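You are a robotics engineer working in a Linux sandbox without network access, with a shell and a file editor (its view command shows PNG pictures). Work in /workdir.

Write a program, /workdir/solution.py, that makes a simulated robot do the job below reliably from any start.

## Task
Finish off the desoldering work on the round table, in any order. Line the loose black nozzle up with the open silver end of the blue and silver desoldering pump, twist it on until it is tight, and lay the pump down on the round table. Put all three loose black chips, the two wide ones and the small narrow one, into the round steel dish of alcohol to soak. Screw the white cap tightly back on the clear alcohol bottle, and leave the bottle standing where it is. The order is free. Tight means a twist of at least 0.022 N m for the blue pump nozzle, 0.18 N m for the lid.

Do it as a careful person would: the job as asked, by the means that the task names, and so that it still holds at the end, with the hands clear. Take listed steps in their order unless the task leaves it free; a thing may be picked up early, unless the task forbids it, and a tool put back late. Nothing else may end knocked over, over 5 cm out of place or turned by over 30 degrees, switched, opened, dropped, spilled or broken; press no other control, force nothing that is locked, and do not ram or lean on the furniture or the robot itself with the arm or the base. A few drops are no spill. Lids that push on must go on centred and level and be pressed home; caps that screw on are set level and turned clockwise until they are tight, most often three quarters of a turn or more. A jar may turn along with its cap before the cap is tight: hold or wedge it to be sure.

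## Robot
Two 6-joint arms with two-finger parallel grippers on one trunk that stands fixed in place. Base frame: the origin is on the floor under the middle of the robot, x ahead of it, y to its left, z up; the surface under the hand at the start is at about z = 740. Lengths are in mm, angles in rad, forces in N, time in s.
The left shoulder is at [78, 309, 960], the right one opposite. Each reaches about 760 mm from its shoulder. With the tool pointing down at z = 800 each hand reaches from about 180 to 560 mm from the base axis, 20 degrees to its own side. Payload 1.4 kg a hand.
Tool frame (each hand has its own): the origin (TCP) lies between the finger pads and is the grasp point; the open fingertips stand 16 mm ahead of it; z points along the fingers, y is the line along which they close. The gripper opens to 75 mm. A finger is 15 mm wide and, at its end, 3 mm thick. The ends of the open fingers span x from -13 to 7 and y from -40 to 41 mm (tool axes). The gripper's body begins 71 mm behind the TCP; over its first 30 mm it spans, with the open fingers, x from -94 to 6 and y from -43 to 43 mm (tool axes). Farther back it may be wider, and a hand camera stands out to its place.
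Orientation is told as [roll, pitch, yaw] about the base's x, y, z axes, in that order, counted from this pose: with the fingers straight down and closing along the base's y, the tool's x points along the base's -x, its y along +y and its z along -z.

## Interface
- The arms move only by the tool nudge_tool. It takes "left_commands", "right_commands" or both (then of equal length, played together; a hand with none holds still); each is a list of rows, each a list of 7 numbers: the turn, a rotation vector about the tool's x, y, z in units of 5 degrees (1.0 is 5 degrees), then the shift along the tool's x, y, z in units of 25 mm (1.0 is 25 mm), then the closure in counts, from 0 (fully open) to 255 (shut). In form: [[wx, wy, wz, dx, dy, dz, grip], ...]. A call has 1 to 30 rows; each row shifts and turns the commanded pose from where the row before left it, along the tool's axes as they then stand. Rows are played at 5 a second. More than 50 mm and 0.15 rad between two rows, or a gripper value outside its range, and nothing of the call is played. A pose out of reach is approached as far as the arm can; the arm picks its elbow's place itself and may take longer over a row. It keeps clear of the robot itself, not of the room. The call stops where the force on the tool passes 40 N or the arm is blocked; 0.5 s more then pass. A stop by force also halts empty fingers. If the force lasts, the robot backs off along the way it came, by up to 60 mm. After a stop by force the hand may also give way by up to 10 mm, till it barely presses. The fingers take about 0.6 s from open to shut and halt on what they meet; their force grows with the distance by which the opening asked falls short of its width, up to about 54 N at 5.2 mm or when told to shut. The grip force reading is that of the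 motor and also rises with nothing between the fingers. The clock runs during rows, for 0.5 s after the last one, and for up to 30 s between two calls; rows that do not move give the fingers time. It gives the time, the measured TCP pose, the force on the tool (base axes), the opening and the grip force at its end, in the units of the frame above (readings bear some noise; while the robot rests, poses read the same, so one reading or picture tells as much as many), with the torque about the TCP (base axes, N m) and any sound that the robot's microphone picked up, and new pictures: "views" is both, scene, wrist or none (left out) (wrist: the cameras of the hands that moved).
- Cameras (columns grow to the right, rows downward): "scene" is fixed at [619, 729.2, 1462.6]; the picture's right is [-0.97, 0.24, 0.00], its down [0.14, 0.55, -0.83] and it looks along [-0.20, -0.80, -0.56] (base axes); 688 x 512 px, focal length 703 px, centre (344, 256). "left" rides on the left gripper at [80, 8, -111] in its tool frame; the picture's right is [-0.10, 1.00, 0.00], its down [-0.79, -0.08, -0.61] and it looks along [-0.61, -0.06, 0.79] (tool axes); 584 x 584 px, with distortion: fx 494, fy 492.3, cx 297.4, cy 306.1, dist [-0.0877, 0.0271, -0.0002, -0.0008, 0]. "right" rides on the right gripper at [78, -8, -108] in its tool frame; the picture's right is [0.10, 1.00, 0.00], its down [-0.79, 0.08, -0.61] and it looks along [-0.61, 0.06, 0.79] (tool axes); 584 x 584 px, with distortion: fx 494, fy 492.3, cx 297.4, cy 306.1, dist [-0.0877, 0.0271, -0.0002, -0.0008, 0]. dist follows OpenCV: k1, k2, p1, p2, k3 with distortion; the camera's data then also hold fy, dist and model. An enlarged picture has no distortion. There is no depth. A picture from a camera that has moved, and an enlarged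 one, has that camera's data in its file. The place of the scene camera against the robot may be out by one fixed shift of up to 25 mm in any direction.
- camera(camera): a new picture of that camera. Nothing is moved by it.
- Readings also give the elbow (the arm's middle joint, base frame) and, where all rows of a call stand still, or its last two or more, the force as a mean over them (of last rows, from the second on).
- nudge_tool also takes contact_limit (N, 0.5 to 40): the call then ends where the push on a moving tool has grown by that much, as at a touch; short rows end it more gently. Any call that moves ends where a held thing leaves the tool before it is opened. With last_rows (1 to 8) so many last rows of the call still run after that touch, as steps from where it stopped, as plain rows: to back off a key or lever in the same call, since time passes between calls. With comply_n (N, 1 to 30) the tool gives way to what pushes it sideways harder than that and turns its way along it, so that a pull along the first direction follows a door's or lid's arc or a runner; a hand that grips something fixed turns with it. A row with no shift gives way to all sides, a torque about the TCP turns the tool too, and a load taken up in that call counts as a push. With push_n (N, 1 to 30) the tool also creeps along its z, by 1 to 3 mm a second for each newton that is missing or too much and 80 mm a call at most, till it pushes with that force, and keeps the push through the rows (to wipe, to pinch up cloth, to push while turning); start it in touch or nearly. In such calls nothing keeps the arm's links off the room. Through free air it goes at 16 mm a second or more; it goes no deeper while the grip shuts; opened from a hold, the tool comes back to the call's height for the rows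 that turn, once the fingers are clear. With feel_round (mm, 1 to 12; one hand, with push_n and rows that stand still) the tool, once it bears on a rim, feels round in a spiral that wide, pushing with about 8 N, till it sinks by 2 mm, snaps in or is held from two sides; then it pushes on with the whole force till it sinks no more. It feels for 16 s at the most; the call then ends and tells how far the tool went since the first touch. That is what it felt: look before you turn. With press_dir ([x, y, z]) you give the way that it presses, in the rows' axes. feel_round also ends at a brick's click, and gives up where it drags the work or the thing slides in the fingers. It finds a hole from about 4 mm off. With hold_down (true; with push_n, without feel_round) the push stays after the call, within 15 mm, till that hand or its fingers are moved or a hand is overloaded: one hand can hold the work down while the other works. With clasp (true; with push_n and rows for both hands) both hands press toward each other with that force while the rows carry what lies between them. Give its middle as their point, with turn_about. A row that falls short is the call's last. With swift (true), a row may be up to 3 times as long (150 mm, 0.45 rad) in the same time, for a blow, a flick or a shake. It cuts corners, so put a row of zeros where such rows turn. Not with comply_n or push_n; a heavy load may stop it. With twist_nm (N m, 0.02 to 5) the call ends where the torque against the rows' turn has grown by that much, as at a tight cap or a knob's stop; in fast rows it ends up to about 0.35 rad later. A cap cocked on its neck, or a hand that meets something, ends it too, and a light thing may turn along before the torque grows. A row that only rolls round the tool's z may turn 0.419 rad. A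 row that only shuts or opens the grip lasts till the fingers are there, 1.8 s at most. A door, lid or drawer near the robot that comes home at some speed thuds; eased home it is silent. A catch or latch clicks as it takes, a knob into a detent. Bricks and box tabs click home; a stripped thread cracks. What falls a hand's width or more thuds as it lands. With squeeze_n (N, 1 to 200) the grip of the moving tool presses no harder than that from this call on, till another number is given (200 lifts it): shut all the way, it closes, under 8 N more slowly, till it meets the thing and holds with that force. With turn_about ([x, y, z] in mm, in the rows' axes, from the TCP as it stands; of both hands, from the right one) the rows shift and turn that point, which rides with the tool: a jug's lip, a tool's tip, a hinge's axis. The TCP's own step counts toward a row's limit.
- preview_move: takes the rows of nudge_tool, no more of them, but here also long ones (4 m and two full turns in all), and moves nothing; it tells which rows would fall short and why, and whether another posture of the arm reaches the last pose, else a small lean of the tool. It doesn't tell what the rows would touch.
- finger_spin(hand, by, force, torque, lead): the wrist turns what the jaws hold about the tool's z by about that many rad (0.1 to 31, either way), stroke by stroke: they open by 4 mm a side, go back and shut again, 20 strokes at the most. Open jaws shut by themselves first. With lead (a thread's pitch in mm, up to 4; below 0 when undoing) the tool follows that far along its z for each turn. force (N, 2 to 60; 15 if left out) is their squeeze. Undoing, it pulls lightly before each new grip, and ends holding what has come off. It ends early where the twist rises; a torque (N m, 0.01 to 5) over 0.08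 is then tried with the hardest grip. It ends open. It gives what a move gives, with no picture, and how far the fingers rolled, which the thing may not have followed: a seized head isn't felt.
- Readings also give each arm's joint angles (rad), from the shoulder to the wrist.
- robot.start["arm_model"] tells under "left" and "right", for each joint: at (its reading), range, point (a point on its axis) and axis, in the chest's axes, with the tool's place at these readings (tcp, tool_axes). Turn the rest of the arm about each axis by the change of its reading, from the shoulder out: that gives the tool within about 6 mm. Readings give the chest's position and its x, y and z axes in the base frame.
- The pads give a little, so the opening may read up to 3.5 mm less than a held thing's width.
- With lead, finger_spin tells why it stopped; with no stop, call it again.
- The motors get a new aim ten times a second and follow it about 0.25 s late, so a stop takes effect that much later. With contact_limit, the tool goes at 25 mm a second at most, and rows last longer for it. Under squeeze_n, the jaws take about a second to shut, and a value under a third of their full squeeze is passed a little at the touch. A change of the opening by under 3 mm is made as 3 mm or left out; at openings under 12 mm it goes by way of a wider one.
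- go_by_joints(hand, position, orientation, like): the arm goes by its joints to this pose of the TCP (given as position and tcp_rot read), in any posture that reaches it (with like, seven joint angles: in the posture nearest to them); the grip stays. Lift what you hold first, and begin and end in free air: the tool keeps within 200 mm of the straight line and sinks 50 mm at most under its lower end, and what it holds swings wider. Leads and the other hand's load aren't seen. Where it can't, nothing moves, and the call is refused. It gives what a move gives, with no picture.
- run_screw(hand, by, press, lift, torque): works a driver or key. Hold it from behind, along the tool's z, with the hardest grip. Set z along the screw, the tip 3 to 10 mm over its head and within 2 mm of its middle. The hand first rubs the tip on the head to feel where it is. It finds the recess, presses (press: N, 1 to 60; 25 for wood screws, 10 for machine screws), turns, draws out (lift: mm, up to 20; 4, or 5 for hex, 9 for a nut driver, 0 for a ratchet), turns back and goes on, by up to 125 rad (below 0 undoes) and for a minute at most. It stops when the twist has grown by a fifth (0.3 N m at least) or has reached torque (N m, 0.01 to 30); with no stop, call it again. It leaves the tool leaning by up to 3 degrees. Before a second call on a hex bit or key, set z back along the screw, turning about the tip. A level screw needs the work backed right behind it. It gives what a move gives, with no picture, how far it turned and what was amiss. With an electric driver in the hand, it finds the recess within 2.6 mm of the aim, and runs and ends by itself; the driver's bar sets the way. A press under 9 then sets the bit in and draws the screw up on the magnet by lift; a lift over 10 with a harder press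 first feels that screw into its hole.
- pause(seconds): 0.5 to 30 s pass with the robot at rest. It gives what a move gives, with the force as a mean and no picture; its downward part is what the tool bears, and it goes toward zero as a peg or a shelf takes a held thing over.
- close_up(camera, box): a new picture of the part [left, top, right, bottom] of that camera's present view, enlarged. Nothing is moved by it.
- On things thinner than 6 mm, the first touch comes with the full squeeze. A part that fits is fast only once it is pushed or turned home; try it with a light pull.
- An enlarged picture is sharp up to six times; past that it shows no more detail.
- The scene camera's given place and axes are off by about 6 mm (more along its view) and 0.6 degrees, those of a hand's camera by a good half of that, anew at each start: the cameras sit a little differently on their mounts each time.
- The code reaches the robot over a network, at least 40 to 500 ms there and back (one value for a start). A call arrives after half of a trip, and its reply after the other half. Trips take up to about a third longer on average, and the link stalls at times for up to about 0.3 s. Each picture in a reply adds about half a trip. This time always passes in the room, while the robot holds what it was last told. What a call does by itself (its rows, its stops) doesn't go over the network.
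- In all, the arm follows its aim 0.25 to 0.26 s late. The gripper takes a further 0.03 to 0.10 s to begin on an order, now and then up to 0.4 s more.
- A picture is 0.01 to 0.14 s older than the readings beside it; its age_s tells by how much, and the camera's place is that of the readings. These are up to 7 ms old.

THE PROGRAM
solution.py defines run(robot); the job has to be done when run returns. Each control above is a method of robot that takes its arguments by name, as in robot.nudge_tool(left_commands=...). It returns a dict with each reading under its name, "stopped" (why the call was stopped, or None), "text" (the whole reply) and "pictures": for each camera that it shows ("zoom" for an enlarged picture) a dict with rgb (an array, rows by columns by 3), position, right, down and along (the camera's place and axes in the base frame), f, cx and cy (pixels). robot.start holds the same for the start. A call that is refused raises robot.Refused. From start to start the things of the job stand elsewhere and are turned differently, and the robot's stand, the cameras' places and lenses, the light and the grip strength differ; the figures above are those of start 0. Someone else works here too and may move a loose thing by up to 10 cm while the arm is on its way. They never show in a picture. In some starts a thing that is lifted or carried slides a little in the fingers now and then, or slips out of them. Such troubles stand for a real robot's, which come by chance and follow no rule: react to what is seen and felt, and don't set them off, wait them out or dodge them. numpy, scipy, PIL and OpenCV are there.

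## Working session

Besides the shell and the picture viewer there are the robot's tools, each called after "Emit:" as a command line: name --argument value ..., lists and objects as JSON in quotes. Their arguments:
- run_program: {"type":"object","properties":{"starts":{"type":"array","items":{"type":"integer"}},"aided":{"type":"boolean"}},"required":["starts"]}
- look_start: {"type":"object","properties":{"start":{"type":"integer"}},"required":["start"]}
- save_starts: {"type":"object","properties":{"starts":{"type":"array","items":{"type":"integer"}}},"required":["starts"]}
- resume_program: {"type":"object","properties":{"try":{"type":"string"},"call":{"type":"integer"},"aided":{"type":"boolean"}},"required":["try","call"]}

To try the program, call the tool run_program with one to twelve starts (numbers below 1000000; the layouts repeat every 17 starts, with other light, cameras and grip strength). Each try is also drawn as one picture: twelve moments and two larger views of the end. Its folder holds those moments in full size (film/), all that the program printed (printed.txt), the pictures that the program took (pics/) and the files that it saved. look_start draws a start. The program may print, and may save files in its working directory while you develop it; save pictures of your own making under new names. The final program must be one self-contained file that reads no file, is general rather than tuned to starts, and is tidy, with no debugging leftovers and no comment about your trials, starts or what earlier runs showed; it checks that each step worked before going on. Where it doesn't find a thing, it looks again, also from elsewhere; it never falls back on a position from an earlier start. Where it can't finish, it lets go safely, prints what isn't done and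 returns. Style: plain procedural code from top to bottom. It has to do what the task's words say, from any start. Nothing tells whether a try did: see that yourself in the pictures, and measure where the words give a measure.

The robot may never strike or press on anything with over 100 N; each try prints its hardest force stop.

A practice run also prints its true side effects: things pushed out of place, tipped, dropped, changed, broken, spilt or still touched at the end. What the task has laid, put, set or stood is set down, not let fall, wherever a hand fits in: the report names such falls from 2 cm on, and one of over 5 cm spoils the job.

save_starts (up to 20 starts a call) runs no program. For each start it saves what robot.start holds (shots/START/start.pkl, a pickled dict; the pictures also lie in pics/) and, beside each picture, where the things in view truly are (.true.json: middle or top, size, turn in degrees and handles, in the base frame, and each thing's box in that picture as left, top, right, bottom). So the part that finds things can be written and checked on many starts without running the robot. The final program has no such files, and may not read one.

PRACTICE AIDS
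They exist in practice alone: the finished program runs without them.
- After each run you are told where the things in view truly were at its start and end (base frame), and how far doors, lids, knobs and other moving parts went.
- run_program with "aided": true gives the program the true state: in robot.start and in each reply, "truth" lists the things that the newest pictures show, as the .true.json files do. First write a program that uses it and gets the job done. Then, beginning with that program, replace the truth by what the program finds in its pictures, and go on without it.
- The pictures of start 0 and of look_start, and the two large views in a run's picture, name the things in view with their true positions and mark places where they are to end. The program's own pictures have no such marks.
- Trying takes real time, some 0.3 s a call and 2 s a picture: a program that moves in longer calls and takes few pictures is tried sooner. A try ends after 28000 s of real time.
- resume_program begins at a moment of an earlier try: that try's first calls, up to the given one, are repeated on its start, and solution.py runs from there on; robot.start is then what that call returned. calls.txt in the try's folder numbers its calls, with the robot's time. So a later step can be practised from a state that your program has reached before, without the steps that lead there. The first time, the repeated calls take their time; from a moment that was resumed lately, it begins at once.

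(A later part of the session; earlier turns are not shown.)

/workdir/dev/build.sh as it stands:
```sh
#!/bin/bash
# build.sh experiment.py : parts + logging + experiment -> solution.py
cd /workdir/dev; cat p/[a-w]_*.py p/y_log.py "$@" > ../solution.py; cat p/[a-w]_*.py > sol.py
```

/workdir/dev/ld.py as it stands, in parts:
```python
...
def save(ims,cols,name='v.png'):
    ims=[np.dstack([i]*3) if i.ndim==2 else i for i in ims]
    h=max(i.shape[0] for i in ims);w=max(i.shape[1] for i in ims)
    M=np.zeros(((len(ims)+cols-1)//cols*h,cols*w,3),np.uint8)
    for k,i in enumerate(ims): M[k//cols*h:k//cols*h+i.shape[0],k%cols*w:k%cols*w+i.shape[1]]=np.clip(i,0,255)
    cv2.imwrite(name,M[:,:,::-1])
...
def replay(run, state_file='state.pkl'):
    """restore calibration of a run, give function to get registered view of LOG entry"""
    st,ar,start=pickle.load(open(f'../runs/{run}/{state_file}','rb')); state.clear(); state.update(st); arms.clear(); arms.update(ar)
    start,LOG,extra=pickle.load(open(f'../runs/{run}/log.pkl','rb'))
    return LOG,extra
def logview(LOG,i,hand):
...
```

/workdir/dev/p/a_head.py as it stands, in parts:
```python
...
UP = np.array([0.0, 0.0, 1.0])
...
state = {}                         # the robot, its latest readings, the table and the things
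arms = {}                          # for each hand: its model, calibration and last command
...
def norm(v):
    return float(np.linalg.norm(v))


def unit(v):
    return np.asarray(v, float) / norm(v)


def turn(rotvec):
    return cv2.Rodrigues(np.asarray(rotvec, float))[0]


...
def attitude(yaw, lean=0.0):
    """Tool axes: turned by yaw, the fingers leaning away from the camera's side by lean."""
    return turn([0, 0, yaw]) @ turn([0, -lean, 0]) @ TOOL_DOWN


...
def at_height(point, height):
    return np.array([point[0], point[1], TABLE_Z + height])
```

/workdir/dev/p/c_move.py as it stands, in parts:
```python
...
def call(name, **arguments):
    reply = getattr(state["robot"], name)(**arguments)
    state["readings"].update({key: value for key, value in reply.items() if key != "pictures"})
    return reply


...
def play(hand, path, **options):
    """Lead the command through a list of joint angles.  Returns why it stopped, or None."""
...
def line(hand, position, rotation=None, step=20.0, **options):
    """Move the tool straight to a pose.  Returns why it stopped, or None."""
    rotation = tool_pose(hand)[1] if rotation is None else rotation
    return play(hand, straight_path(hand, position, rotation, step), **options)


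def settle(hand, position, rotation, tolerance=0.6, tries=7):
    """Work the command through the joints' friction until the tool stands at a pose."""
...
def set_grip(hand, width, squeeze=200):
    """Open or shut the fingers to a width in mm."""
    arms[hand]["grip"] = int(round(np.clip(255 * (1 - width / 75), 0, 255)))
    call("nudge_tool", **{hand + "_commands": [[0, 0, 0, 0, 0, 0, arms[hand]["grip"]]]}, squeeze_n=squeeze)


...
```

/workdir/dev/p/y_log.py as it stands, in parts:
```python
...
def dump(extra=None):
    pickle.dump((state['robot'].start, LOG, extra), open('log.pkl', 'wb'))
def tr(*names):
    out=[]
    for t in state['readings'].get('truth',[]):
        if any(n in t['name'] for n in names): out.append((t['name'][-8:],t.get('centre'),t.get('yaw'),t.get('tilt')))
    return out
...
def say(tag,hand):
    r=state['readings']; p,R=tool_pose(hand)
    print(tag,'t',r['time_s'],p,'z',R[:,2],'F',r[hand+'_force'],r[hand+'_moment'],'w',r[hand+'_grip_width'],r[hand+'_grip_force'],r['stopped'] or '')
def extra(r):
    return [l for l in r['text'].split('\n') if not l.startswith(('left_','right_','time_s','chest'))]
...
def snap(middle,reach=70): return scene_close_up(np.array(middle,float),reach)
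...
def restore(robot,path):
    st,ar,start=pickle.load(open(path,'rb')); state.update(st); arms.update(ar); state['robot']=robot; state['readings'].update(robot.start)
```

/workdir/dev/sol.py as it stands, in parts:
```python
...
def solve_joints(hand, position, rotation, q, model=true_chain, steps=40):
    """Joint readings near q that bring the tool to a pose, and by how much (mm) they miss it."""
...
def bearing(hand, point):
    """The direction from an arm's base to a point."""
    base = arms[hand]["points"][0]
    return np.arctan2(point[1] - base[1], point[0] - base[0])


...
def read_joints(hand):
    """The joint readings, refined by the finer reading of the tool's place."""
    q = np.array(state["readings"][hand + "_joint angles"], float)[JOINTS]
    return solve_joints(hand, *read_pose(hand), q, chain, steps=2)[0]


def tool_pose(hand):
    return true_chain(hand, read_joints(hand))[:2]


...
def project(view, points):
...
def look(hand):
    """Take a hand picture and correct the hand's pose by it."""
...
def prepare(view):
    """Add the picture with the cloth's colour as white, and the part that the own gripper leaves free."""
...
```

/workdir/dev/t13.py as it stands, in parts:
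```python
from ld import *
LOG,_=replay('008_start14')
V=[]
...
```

View /workdir/dev/v.png

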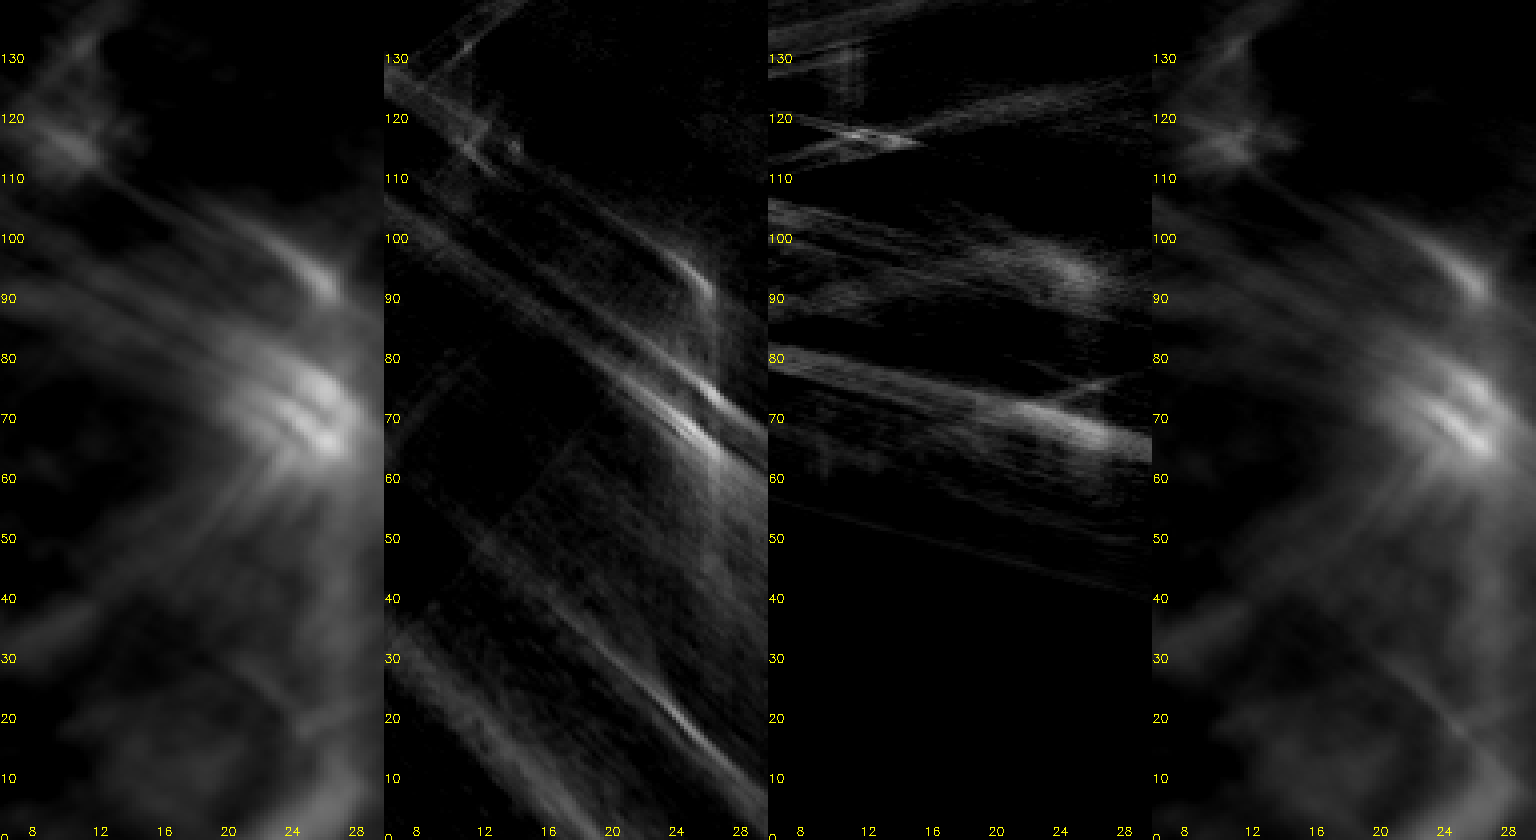

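```bash
cd /workdir/dev; cat > p/h_fit.py <<'EOF'
# ---------------------------------------------------------------- fitting round things to their edges

def outline(view, origin, axis, shape):
    """Points on the edges that a round thing shows to a view, and the edges' directions there.

    Each entry of shape is (kind, radius, place along the axis[, second place]); kind is a
    "whole" ring, its "near" or "far" part, or the two "sides" of a cylinder.
    """
    towards = view["C"] - origin
    towards = towards - axis * (towards @ axis)
    front, across = unit(towards), np.cross(axis, unit(towards))
    points, directions = [], []
    for kind, radius, *along in shape:
        limit = np.arccos(min(radius / norm(towards), 0.9))
        if kind == "sides":
            places, angles = np.tile(np.linspace(*along, 12), 2), np.repeat([limit, -limit], 12)
        else:
            angles = {"whole": np.linspace(-np.pi, np.pi, 48, endpoint=False), "near": np.linspace(-limit, limit, 24),
                      "far": np.linspace(limit, 2 * np.pi - limit, 24)}[kind]
            places = np.full(len(angles), along[0])
        spokes = np.outer(np.cos(angles), front) + np.outer(np.sin(angles), across)
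        points.append(origin + np.outer(places, axis) + radius * spokes)
        directions.append(np.tile(axis, (len(angles), 1)) if kind == "sides" else np.cross(axis, spokes))
    return np.vstack(points), np.vstack(directions)


def find_edges(view, points, directions, reach):
    """For points of an outline: the nearby edge's pixel, its normal in mm per pixel, and its weight."""
    pixels = project(view, points)
    tangents = project(view, points + 0.1 * directions) - pixels
    normals = tangents[:, ::-1] * [1, -1] / (np.linalg.norm(tangents, axis=1)[:, None] + 1e-9)
    pixel_size = norm(points.mean(0) - view["C"]) / view["K"][0, 0]
    steps = np.arange(-int(reach / pixel_size) - 3, int(reach / pixel_size) + 4)
    profiles, free = 0, 1
    for slide in (-2, -1, 0, 1, 2):
        places = ((pixels + slide * normals[:, ::-1] * [1, -1])[:, None] + steps[:, None] * normals[:, None]).astype(np.float32)
        profiles = profiles + cv2.remap(view["tone"], places[..., 0], places[..., 1], cv2.INTER_LINEAR) / 5
        free = free * cv2.remap(view["free"], places[..., 0], places[..., 1], cv2.INTER_LINEAR)
    profiles = np.sqrt(cv2.GaussianBlur(profiles, (5, 1), 0.9))
    strength = np.linalg.norm(profiles[:, 2:] - profiles[:, :-2], axis=2) * (free[:, 1:-1] > 0.99)
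    favoured = np.minimum(strength, 0.05 + 0.2 * strength) * np.exp(-0.5 * (steps[1:-1] * pixel_size / reach) ** 2)
    best = favoured[:, 1:-1].argmax(1) + 1
    before, peak, after = (strength[np.arange(len(best)), best + k] for k in (-1, 0, 1))
    offsets = steps[best + 1] + np.clip(0.5 * (after - before) / np.maximum(2 * peak - after - before, 1e-6), -1, 1)
    return pixels + offsets[:, None] * normals, normals * pixel_size, peak / (peak + 0.03)


def fit_round(views, shape, origin, axis, spread, reaches=(2.0, 1.0, 0.5)):
    """Place a round thing by its edges.  Returns its origin, its axis and the share of edges that agree.

    spread tells how far the origin (three values, mm) and the axis (rad) may be from the guess.
    """
    axis = unit(axis)
    tilts = np.linalg.svd(axis[None])[2][1:]

    def placed(x):
        return origin + x[:3] * spread[:3], unit(axis + spread[3] * x[3:] @ tilts)

    def misfit(x):
        errors = [weights * ((project(view, outline(view, *placed(x), shape)[0]) - pixels) * normals).sum(1)
                  for view, (pixels, normals, weights) in zip(views, edges)]
        return np.concatenate([*errors, 0.3 * x])

    x = np.zeros(5)
    for reach in reaches:
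        edges = [find_edges(view, *outline(view, *placed(x), shape), reach) for view in views]
        x = least_squares(misfit, x, loss="cauchy", f_scale=0.2 * reach, max_nfev=15).x
    weights = np.concatenate([edge[2] for edge in edges])
    agree = (np.abs(misfit(x)[:-5]) < 0.3 * weights) & (weights > 0.35)
    return *placed(x), float(agree.mean())


def from_tool(view):
    """A hand's view in that hand's tool frame."""
    return dict(view, C=arms[view["hand"]]["eye"], R=arms[view["hand"]]["eye_axes"])


EOF
./build.sh x3.py; cat >> ld.py <<'EOF'
def draw(v,origin,axis,shape,scale=1,reach=None,gain=1):
    im=cv2.resize(np.clip(v['rgb']*float(gain),0,255).astype(np.uint8),None,fx=scale,fy=scale,interpolation=cv2.INTER_CUBIC)
    P,D=outline(v,origin,axis,shape)
    for p in project(v,P): cv2.circle(im,tuple(int(c) for c in np.round(((p+.5)*scale-.5)*16)),16,(255,0,0),-1,cv2.LINE_AA,4)
    if reach:
        for p in find_edges(v,P,D,reach)[0]: cv2.circle(im,tuple(int(c) for c in np.round(((p+.5)*scale-.5)*16)),12,(0,255,0),-1,cv2.LINE_AA,4)
    return im
EOF
cat > t14.py <<'EOF'
from ld import *
LOG,_=replay('008_start14')
ims=[]
for i in (47,53,66):
    v=prepare(logview(LOG,i,'left')); v=from_tool(v); v['free'][:]=1
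    for rt,rb in ((13.5,14),(14,14)):
        shape=[('far',rt,15.5),('near',rb,0)]
        o,a,s=fit_round([v],shape,np.array([0,0,18.5]),np.array([0,0,-1.]),np.array([3,1,2,.05]))
        print(i,rt,o,a,s)
    ims.append(draw(v,o,a,shape+[('near',13.5,16)],1,gain=1.4))
save(ims,3)
EOF
python3 t14.py
```

```text
47 13.5 [-2.47 -0.15 19.  ] [ 0. -0. -1.] 0.9583333333333334
47 14 [-3.4  -0.28 20.72] [ 0.  0. -1.] 0.9166666666666666
53 13.5 [-2.47 -0.19 19.05] [-0.  0. -1.] 1.0
53 14 [-3.36 -0.35 20.71] [ 0.    0.02 -1.  ] 0.9583333333333334
66 13.5 [-2.33 -0.18 18.86] [ 0.01  0.   -1.  ] 0.9375
66 14 [-3.25 -0.33 20.51] [ 0.01  0.02 -1.  ] 0.9166666666666666
```

View /workdir/dev/v.png

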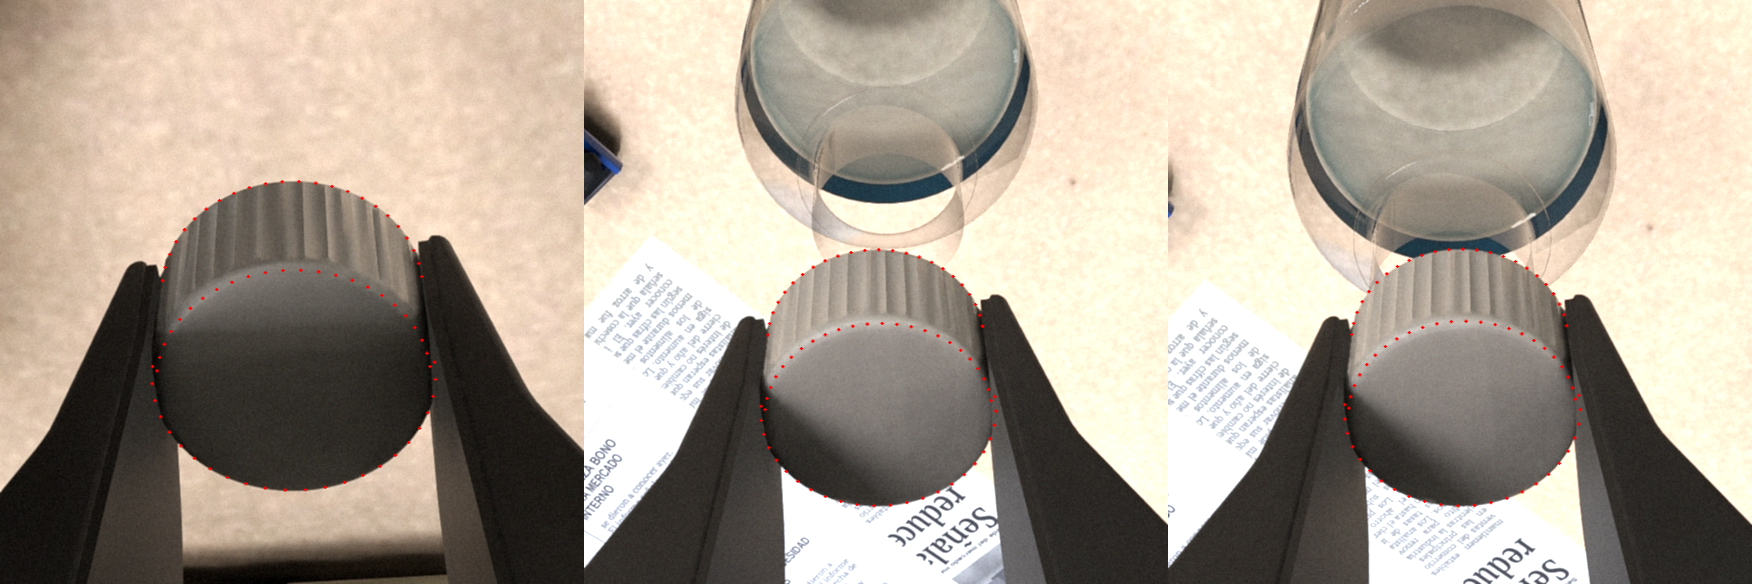

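```bash
cd /workdir/dev; sed -n 60,75p ../runs/008_start14/calls.txt | cut -c1-200; cat > x4.py <<'EOF'
def run(robot):
  try:
    restore(robot,'/workdir/runs/008_start14/state.pkl'); h='left'
    bot=np.array([351.6,146.8,740]); off=np.array([-2.2,-0.15,18.6])
    R=attitude(bearing(h,bot)+0.5)
    def pose(height,ang=0):
        Rr=turn(ang*UP)@R
        return at_height(bot,height)-Rr@off,Rr
    def capnow():
        p,Rr=tool_pose(h); return p+Rr@off-bot
    for hh in (135.5,133.5,131,128):
        if hh>133: settle(h,*pose(hh),tolerance=0.4)
        else: print(line(h,*pose(hh-2),step=1.5,contact_limit=6))
        look(h); say(str(hh),h); print(capnow(),tr('lid','bottle'))
    snap(at_height(bot,125),40)
    r=call('nudge_tool',left_commands=[[0,0,0,0,0,0,255]]*10,push_n=6); print(extra(r)); look(h); say('push',h); print(capnow(),tr('lid','bottle'))
    snap(at_height(bot,125),40)
    for i in range(5):
        r=call('nudge_tool',left_commands=[[0,0,1.0,0,0,0,255]]*5,push_n=6,twist_nm=0.3,turn_about=[-2.2,-0.15,0]); print(extra(r)); look(h); say('turn',h); print(capnow(),tr('lid','bottle'))
        if r['stopped']: break
    snap(at_height(bot,100),80)
    print(state['readings']['truth'])
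  finally: dump()
EOF
./build.sh x4.py
```

```text
60 96.2 s nudge_tool
61 96.5 s camera
62 97.9 s nudge_tool
63 98.9 s nudge_tool
64 100.0 s nudge_tool
65 101.0 s nudge_tool
66 101.3 s camera
67 102.0 s close_up
68 102.5 s close_up
69 104.7 s nudge_tool
70 105.0 s camera
71 105.7 s close_up
72 142.5 s finger_spin
73 142.8 s close_up
74 198.2 s finger_spin
75 198.5 s close_up
```

Emit:
resume_program --try "008_start14" --call 68 --aided true

```text
start 14: the program ran to its end; ended at 138 s after 31 calls; force stops 0; side effects: alcohol bottle/cap is still touched; picture: runs/009_start14/film.png
truly, at the start (base frame, mm): alcohol bottle middle [359.0, 146.0, 806.0], turned 79.0 degrees; salvaged KVM3618T driver chip middle [448.0, -232.0, 742.0], turned 119.0 degrees; wash dish middle [481.0, -99.0, 763.0], turned -45.0 degrees; salvaged KVM3618 driver chip middle [365.0, -86.0, 742.0], turned 135.0 degrees; logic chip middle [417.0, -20.0, 743.0], turned -144.0 degrees; blue desoldering pump middle [348.0, 21.0, 750.0], turned -52.0 degrees; round table top [495.0, 0.0, 740.0], turned -45.0 degrees; lid middle [255.0, 71.0, 748.0], turned -45.0 degrees; blue pump release button middle [360.0, 30.0, 761.0], slid to -0.0 (shut 0.0, open 2.0); blue pump plunger middle [399.0, 60.0, 753.0], slid to -0.0 (shut 0.0, open 26.0); blue pump nozzle middle [297.0, -85.0, 753.0], turned -45.0 degrees; newspaper middle [586.0, 100.0, 744.0], its own corners [[427.0, 76.0, 740.0], [454.0, 46.0, 740.0], [652.0, 227.0, 740.0], [626.0, 256.0, 740.0]], 57% lying open; blue soldering iron middle [588.0, -197.0, 755.0], turned -97.0 degrees; white pocket screwdriver middle [615.0, -75.0, 746.0], turned 174.0 degrees
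truly, at the end (base frame, mm): alcohol bottle middle [362.0, 144.0, 807.0], turned 77.0 degrees; salvaged KVM3618T driver chip middle [448.0, -232.0, 742.0], turned 119.0 degrees; wash dish middle [481.0, -99.0, 763.0], turned -45.0 degrees; salvaged KVM3618 driver chip middle [365.0, -86.0, 742.0], turned 135.0 degrees; logic chip middle [417.0, -20.0, 743.0], turned -144.0 degrees; blue desoldering pump middle [348.0, 21.0, 750.0], turned -52.0 degrees; round table top [495.0, 0.0, 740.0], turned -45.0 degrees; lid middle [362.0, 144.0, 870.0], turned -118.0 degrees; blue pump plunger middle [399.0, 60.0, 753.0], slid to -0.0 (shut 0.0, open 26.0); blue pump release button middle [360.0, 30.0, 761.0], slid to -0.0 (shut 0.0, open 2.0); newspaper middle [586.0, 100.0, 744.0], its own corners [[427.0, 76.0, 740.0], [454.0, 46.0, 740.0], [652.0, 227.0, 740.0], [626.0, 256.0, 740.0]], 57% lying open; blue pump nozzle middle [297.0, -85.0, 753.0], turned -45.0 degrees; white pocket screwdriver middle [615.0, -75.0, 746.0], turned 174.0 degrees; set square middle [695.0, -33.0, 741.0], turned -45.0 degrees; blue soldering iron middle [588.0, -197.0, 755.0], turned -97.0 degrees
truly, parts that move: blue pump release button slides from 0 (shut) to 2 (open) mm: -0 at the start, -0 to -0 on the way, -0 at the end; blue pump plunger slides from 0 (shut) to 26 (open) mm: -0 at the start, -0 to -0 on the way, -0 at the end
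 1.41  -2.37 121.42] [('l bottle', [362.0, 144.0, 807.0], 77.0, 0), ('lid', [362.0, 144.0, 870.0], -118.0, 0)]
[{'name': 'alcohol bottle', 'centre': [362.0, 144.0, 807.0], 'size': [52.0, 52.0, 133.0], 'yaw': 77.0, 'tilt': 0, 'foot_top_z': [740.0, 873.0]}, {'name': 'salvaged KVM3618T driver chip', 'centre': [448.0, -232.0, 742.0], 'size': [31.0, 28.0, 5.0], 'yaw': 119.0, 'tilt': 0, 'foot_top_z': [740.0, 745.0]}, {'name': 'wash dish', 'centre': [481.0, -99.0, 763.0], 'size': [88.0, 86.0, 46.0], 'yaw': -45.0, 'tilt': 0, 'foot_top_z': [740.0, 786.0]}, {'name': 'salvaged KVM3618 driver chip', 'centre': [365.0, -86.0, 742.0], 'size': [31.0, 28.0, 5.0], 'yaw': 135.0, 'tilt': 0, 'foot_top_z': [740.0, 745.0]}, {'name': 'logic chip', 'centre': [417.0, -20.0, 743.0], 'size': [19.0, 8.0, 6.0], 'yaw': -144.0, 'tilt': 0, 'foot_top_z': [740.0, 746.0]}, {'name': 'blue desoldering pump', 'centre': [348.0, 21.0, 750.0], 'size': [20.0, 20.0, 153.0], 'yaw': -52.0, 'tilt': 90, 'foot_top_z': [739.0, 760.0]}, {'name': 'round table', 'top': [495.0, 0.0, 740.0], 'size': [400.0, 400.0], 'yaw': -45.0}, {'name': 'lid', 'centre': [362.0, 144.0, 870.0], 'size': [28.0, 28.0, 16.0], 'yaw': -118.0, 'tilt': 0, 'foot_top_z': [862.0, 878.0]}, {'name': 'blue pump plunger', 'centre': [399.0, 60.0, 753.0], 'handles': [[406.0, 65.0, 756.0]], 'moves': 'slides', 'axis': [-0.79, -0.61, -0.01], 'now': -0.0, 'shut_open': [0.0, 26.0]}, {'name': 'blue pump release button', 'centre': [360.0, 30.0, 761.0], 'handles': [[360.0, 30.0, 763.0]], 'moves': 'slides', 'axis': [0.01, 0.0, -1.0], 'now': -0.0, 'shut_open': [0.0, 2.0]}, {'name': 'newspaper', 'centre': [586.0, 100.0, 744.0], 'corners': [[626.0, 256.0, 740.0], [427.0, 76.0, 740.0], [535.0, -44.0, 744.0], [734.0, 136.0, 744.0]], 'top_z': 755.0, 'own_corners': [[427.0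, 76.0, 740.0], [454.0, 46.0, 740.0], [652.0, 227.0, 740.0], [626.0, 256.0, 740.0]], 'lies_open': 0.57}, {'name': 'blue pump nozzle', 'centre': [297.0, -85.0, 753.0], 'size': [20.0, 20.0, 27.0], 'yaw': -45.0, 'tilt': 0, 'foot_top_z': [740.0, 767.0]}, {'name': 'white pocket screwdriver', 'centre': [615.0, -75.0, 746.0], 'size': [13.0, 11.0, 123.0], 'yaw': 174.0, 'tilt': 90, 'foot_top_z': [740.0, 751.0]}, {'name': 'set square', 'centre': [695.0, -33.0, 741.0], 'size': [106.0, 157.0, 2.0], 'yaw': -45.0, 'tilt': 0, 'foot_top_z': [740.0, 742.0]}, {'name': 'blue soldering iron', 'centre': [588.0, -197.0, 755.0], 'size': [31.0, 31.0, 224.0], 'yaw': -97.0, 'tilt': 86, 'foot_top_z': [732.0, 777.0]}]
```

```bash
cd /workdir; head -n -1 runs/009_start14/printed.txt | cut -c1-330; ls runs/009_start14/pics | tail -30 | tr '\n' ' '
```

```text
135.5 t 105.8 [349.15 147.29 894.12] z [ 0. -0. -1.] F [4.4, -2.1, 0.6] [0.04, 0.01, 0.04] w 26.6 27.7 
[ -0.19   0.38 135.52] [('l bottle', [359.0, 146.0, 806.0], 79.0, 0), ('lid', [359.0, 146.0, 884.0], 7.0, 1)]
133.5 t 113.8 [350.26 145.91 893.42] z [ 0. -0. -1.] F [-5.1, 2.0, -1.3] [-0.04, -0.06, -0.03] w 26.6 27.5 
[  0.92  -1.09 134.83] [('l bottle', [359.0, 146.0, 806.0], 79.0, 0), ('lid', [360.0, 145.0, 884.0], 6.0, 1)]
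stopped in row 4 (left hand): the force on the tool changed by as much as was asked; the commanded pose now lies on the row's line, as far along as the tool got
131 t 116.2 [348.68 146.79 891.24] z [-0. -0. -1.] F [-1.9, 1.9, -0.4] [0.01, -0.02, -0.01] w 26.6 27.4 
[ -0.76  -0.16 132.63] [('l bottle', [359.0, 146.0, 806.0], 79.0, 0), ('lid', [358.0, 145.0, 881.0], 6.0, 0)]
None
128 t 118.9 [350.01 146.13 889.45] z [ 0. -0. -1.] F [-2.6, 0.7, 0.6] [0.05, 0.02, 0.03] w 26.6 26.9 
[  0.64  -0.84 130.85] [('l bottle', [359.0, 146.0, 806.0], 79.0, 0), ('lid', [360.0, 145.0, 880.0], 6.0, 1)]
["left joints allow a turn about the tool's z of: [2.618, -1.571]"]
push t 123.1 [351.68 145.37 881.41] z [ 0. -0. -1.] F [3.1, -0.9, 7.3] [0.13, 0.15, 0.05] w 26.6 27.5 
[  2.36  -1.62 122.82] [('l bottle', [362.0, 144.0, 807.0], 78.0, 0), ('lid', [361.0, 144.0, 872.0], 6.0, 1)]
["left joints allow a turn about the tool's z of: [2.094, -2.094]"]
turn t 126.3 [351.31 147.55 881.21] z [ 0.01 -0.02 -1.  ] F [0.5, 0.9, 7.8] [0.09, 0.1, 0.07] w 26.6 27.3 
[  1.82  -0.53 122.64] [('l bottle', [362.0, 144.0, 807.0], 78.0, 1), ('lid', [361.0, 146.0, 872.0], -17.0, 1)]
["left joints allow a turn about the tool's z of: [1.745, -2.443]"]
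turn t 128.9 [351.96 147.11 880.81] z [ 0.01 -0.01 -1.  ] F [2.3, -3.4, 10.1] [0.1, 0.23, 0.11] w 26.6 27.9 
[  1.84  -1.6  122.23] [('l bottle', [362.0, 144.0, 807.0], 77.0, 1), ('lid', [361.0, 145.0, 871.0], -43.0, 1)]
["left joints allow a turn about the tool's z of: [1.222, -2.967]"]
turn t 131.8 [352.58 147.3  880.52] z [ 0.01 -0.01 -1.  ] F [0.3, -1.4, 9.6] [0.0, 0.21, 0.14] w 26.6 26.9 
[  1.61  -1.8  121.95] [('l bottle', [362.0, 144.0, 807.0], 77.0, 1), ('lid', [361.0, 145.0, 871.0], -68.0, 1)]
["left joints allow a turn about the tool's z of: [0.873, -3.316]"]
turn t 134.3 [352.93 147.22 880.29] z [ 0.01 -0.01 -1.  ] F [1.9, -3.0, 10.6] [0.0, 0.38, 0.09] w 26.6 27.4 
[  1.08  -1.86 121.7 ] [('l bottle', [362.0, 144.0, 807.0], 77.0, 1), ('lid', [361.0, 145.0, 871.0], -93.0, 1)]
["left joints allow a turn about the tool's z of: [0.349, -3.84]"]
turn t 136.9 [354.19 146.2  880.03] z [ 0.01 -0.   -1.  ] F [1.9, -3.7, 9.9] [-0.01, 0.41, 0.12] w 26.6 27.1 
[  1.41  -2.37 121.42] [('l bottle', [362.0, 144.0, 807.0], 77.0, 0), ('lid', [362.0, 144.0, 870.0], -118.0, 0)]
084_zoom.json 084_zoom.png 088_left.json 088_left.png 098_left.json 098_left.png 100_left.json 100_left.png 102_left.json 102_left.png 103_zoom.json 103_zoom.png 106_left.json 106_left.png 107_zoom.json 107_zoom.png 109_left.json 109_left.png 112_left.json 112_left.png 114_left.json 114_left.png 117_left.json 117_left.png 119_left.json 119_left.png 120_zoom.json 120_zoom.png 
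```

```bash
cd /workdir/dev; tail -3 ../runs/009_start14/calls.txt; cat > x4.py <<'EOF'
def yaws(): return [(t['name'][-3:],t['centre'],t['yaw'],t['tilt']) for t in state['readings'].get('truth',[]) if t['name'] in ('lid','alcohol bottle')]
def run(robot):
  try:
    restore(robot,'/workdir/runs/008_start14/state.pkl'); h='left'
    arms[h]['aim']=read_joints(h); look(h)
    off=np.array([-2.2,-0.15,18.6])
    for stroke in range(2):
        p,Rr=tool_pose(h); c=p+Rr@off
        set_grip(h,44); arms[h]['aim']=read_joints(h)
        R=attitude(bearing(h,c)+1.7); R0=attitude(bearing(h,c)-1.6)
        q=read_joints(h); path=[]
        for a in np.linspace(-1.6,1.7,24):
            Ra=attitude(bearing(h,c)+a); q=solve_joints(h,c-Ra@off+1*UP,Ra,q)[0]; path.append(q)
        print(play(h,path)); look(h); settle(h,c-R@off,R); look(h); say('back',h); print(yaws())
        set_grip(h,0,50)
        for i in range(8):
            r=call('nudge_tool',left_commands=[[0,0,1.0,0,0,0,255]]*5+[[0,0,0,0,0,0,255]]*2,push_n=10,twist_nm=0.35,turn_about=[-2.2,-0.15,0],views='wrist'); say('turn',h); print(yaws())
            if r['stopped']: break
        if r['stopped']: break
    snap(at_height(c,100),80)
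    set_grip(h,60); arms[h]['aim']=read_joints(h); line(h,tool_pose(h)[0]+50*UP); look(h); print(yaws())
  finally: dump()
EOF
./build.sh x4.py
```

```text
97 136.9 s nudge_tool
98 137.2 s camera
99 137.9 s close_up
```

Emit:
resume_program --try "009_start14" --call 99 --aided true

```text
start 14: the program ran to its end; ended at 215 s after 45 calls; force stops 0; side effects: none; picture: runs/010_start14/film.png
truly, at the start (base frame, mm): alcohol bottle middle [359.0, 146.0, 806.0], turned 79.0 degrees; salvaged KVM3618T driver chip middle [448.0, -232.0, 742.0], turned 119.0 degrees; wash dish middle [481.0, -99.0, 763.0], turned -45.0 degrees; salvaged KVM3618 driver chip middle [365.0, -86.0, 742.0], turned 135.0 degrees; logic chip middle [417.0, -20.0, 743.0], turned -144.0 degrees; blue desoldering pump middle [348.0, 21.0, 750.0], turned -52.0 degrees; round table top [495.0, 0.0, 740.0], turned -45.0 degrees; lid middle [255.0, 71.0, 748.0], turned -45.0 degrees; blue pump release button middle [360.0, 30.0, 761.0], slid to -0.0 (shut 0.0, open 2.0); blue pump plunger middle [399.0, 60.0, 753.0], slid to -0.0 (shut 0.0, open 26.0); blue pump nozzle middle [297.0, -85.0, 753.0], turned -45.0 degrees; newspaper middle [586.0, 100.0, 744.0], its own corners [[427.0, 76.0, 740.0], [454.0, 46.0, 740.0], [652.0, 227.0, 740.0], [626.0, 256.0, 740.0]], 57% lying open; blue soldering iron middle [588.0, -197.0, 755.0], turned -97.0 degrees; white pocket screwdriver middle [615.0, -75.0, 746.0], turned 174.0 degrees
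truly, at the end (base frame, mm): alcohol bottle middle [361.0, 147.0, 806.0], turned 166.0 degrees; salvaged KVM3618T driver chip middle [448.0, -232.0, 742.0], turned 119.0 degrees; wash dish middle [481.0, -99.0, 763.0], turned -45.0 degrees; salvaged KVM3618 driver chip middle [365.0, -86.0, 742.0], turned 135.0 degrees; logic chip middle [417.0, -20.0, 743.0], turned -144.0 degrees; blue desoldering pump middle [348.0, 21.0, 750.0], turned -52.0 degrees; round table top [495.0, 0.0, 740.0], turned -45.0 degrees; lid middle [361.0, 147.0, 869.0], turned -157.0 degrees; blue pump plunger middle [399.0, 60.0, 753.0], slid to -0.0 (shut 0.0, open 26.0); blue pump release button middle [360.0, 30.0, 761.0], slid to -0.0 (shut 0.0, open 2.0); newspaper middle [586.0, 100.0, 744.0], its own corners [[427.0, 76.0, 740.0], [454.0, 46.0, 740.0], [652.0, 227.0, 740.0], [626.0, 256.0, 740.0]], 57% lying open; blue pump nozzle middle [297.0, -85.0, 753.0], turned -45.0 degrees; white pocket screwdriver middle [615.0, -75.0, 746.0], turned 174.0 degrees; set square middle [695.0, -33.0, 741.0], turned -45.0 degrees
truly, parts that move: blue pump release button slides from 0 (shut) to 2 (open) mm: -0 at the start, -0 to -0 on the way, -0 at the end; blue pump plunger slides from 0 (shut) to 26 (open) mm: -0 at the start, -0 to -0 on the way, -0 at the end
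7, 0.07] w 26.6 47.3 
[('tle', [361.0, 143.0, 807.0], 68.0, 0), ('lid', [361.0, 143.0, 869.0], 118.0, 1)]
turn t 170.1 [351.18 146.32 876.38] z [ 0.   -0.01 -1.  ] F [0.0, -1.8, 12.4] [-0.05, 0.25, 0.14] w 26.6 47.2 
[('tle', [358.0, 142.0, 806.0], 53.0, 0), ('lid', [358.0, 142.0, 869.0], 93.0, 0)]
turn t 172.5 [353.14 149.02 876.51] z [ 0. -0. -1.] F [1.0, -1.4, 12.9] [-0.12, 0.45, 0.17] w 26.6 47.0 
[('tle', [360.0, 146.0, 806.0], 30.0, 0), ('lid', [360.0, 146.0, 869.0], 68.0, 0)]
turn t 174.9 [353.21 146.68 876.61] z [ 0.01 -0.01 -1.  ] F [-1.4, -1.6, 12.9] [-0.04, 0.54, 0.16] w 26.6 47.1 
[('tle', [359.0, 143.0, 806.0], 4.0, 0), ('lid', [359.0, 143.0, 869.0], 43.0, 0)]
None
back t 189.9 [351.09 144.21 876.82] z [-0.  0. -1.] F [-3.3, 2.0, -1.5] [0.04, -0.05, 0.0] w 44.6 0.1 
[('tle', [359.0, 143.0, 806.0], 4.0, 0), ('lid', [359.0, 143.0, 869.0], 43.0, 0)]
turn t 194.3 [348.14 144.59 875.48] z [ 0.   -0.01 -1.  ] F [-4.2, 2.2, 10.3] [0.34, 0.17, 0.11] w 26.3 45.9 
[('tle', [356.0, 143.0, 807.0], -20.0, 0), ('lid', [356.0, 144.0, 869.0], 18.0, 1)]
turn t 196.7 [348.08 147.97 875.44] z [-0.  0. -1.] F [-2.3, 2.1, 12.0] [0.15, 0.02, 0.14] w 26.3 46.1 
[('tle', [355.0, 148.0, 807.0], -45.0, 0), ('lid', [355.0, 148.0, 869.0], -6.0, 0)]
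turn t 199.0 [347.32 147.4  875.32] z [-0. -0. -1.] F [-4.5, 2.7, 12.2] [0.11, 0.04, 0.13] w 26.3 46.3 
[('tle', [354.0, 147.0, 807.0], -70.0, 0), ('lid', [355.0, 147.0, 869.0], -31.0, 0)]
turn t 201.4 [348.37 148.48 875.53] z [ 0. -0. -1.] F [-0.8, 1.6, 12.3] [0.05, 0.17, 0.14] w 26.3 46.0 
[('tle', [356.0, 149.0, 806.0], -94.0, 0), ('lid', [356.0, 149.0, 869.0], -56.0, 0)]
turn t 203.8 [351.26 147.37 876.04] z [ 0.01 -0.   -1.  ] F [1.0, -2.1, 12.8] [0.0, 0.39, 0.13] w 26.3 45.6 
[('tle', [359.0, 147.0, 806.0], -119.0, 0), ('lid', [359.0, 147.0, 869.0], -81.0, 0)]
turn t 206.2 [350.78 148.61 876.29] z [ 0. -0. -1.] F [1.2, -2.0, 13.0] [-0.17, 0.27, 0.12] w 26.3 46.4 
[('tle', [358.0, 148.0, 806.0], -144.0, 0), ('lid', [358.0, 148.0, 869.0], -106.0, 0)]
turn t 208.6 [351.21 147.85 876.35] z [ 0.01 -0.   -1.  ] F [0.1, -2.4, 13.1] [-0.1, 0.47, 0.17] w 26.3 45.9 
[('tle', [358.0, 146.0, 806.0], -169.0, 0), ('lid', [358.0, 146.0, 869.0], -132.0, 0)]
turn t 211.0 [353.39 148.21 876.24] z [ 0.01 -0.   -1.  ] F [-0.1, -1.7, 11.6] [-0.04, 0.51, 0.12] w 26.3 46.2 
[('tle', [361.0, 147.0, 806.0], 166.0, 0), ('lid', [361.0, 147.0, 869.0], -157.0, 0)]
[('tle', [361.0, 147.0, 806.0], 166.0, 0), ('lid', [361.0, 147.0, 869.0], -157.0, 0)]
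```

```bash
cd /workdir; head -n 16 runs/010_start14/printed.txt | cut -c1-330
```

```text
None
back t 153.8 [353.98 142.83 878.7 ] z [-0.  0. -1.] F [2.1, -0.4, 0.8] [0.03, 0.0, -0.01] w 44.6 0.1 
[('tle', [362.0, 144.0, 806.0], 77.0, 0), ('lid', [362.0, 144.0, 870.0], -118.0, 0)]
turn t 158.1 [351.94 143.9  876.88] z [ 0.01 -0.02 -1.  ] F [-3.8, 2.8, 10.3] [0.29, 0.19, 0.04] w 26.6 47.5 
[('tle', [362.0, 143.0, 807.0], 70.0, 1), ('lid', [361.0, 144.0, 870.0], -142.0, 1)]
turn t 160.5 [351.81 144.37 876.42] z [ 0.01 -0.02 -1.  ] F [-2.4, 0.9, 10.7] [0.28, 0.12, 0.04] w 26.6 46.7 
[('tle', [362.0, 143.0, 807.0], 69.0, 0), ('lid', [362.0, 144.0, 870.0], -167.0, 1)]
turn t 162.9 [351.32 145.08 876.38] z [ 0.01 -0.02 -1.  ] F [-2.9, 1.7, 12.2] [0.17, 0.19, 0.08] w 26.6 47.1 
[('tle', [361.0, 143.0, 807.0], 69.0, 1), ('lid', [361.0, 144.0, 870.0], 168.0, 1)]
turn t 165.3 [351.47 145.77 876.28] z [ 0.01 -0.02 -1.  ] F [-0.9, -0.2, 13.6] [0.11, 0.24, 0.02] w 26.6 46.5 
[('tle', [361.0, 143.0, 807.0], 68.0, 1), ('lid', [361.0, 143.0, 869.0], 143.0, 1)]
turn t 167.7 [352.48 146.37 876.48] z [ 0.01 -0.01 -1.  ] F [2.3, -1.9, 14.3] [-0.02, 0.37, 0.07] w 26.6 47.3 
[('tle', [361.0, 143.0, 807.0], 68.0, 0), ('lid', [361.0, 143.0, 869.0], 118.0, 1)]
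turn t 170.1 [351.18 146.32 876.38] z [ 0.   -0.01 -1.  ] F [0.0, -1.8, 12.4] [-0.05, 0.25, 0.14] w 26.6 47.2 
[('tle', [358.0, 142.0, 806.0], 53.0, 0), ('lid', [358.0, 142.0, 869.0], 93.0, 0)]
turn t 172.5 [353.14 149.02 876.51] z [ 0. -0. -1.] F [1.0, -1.4, 12.9] [-0.12, 0.45, 0.17] w 26.6 47.0 
```

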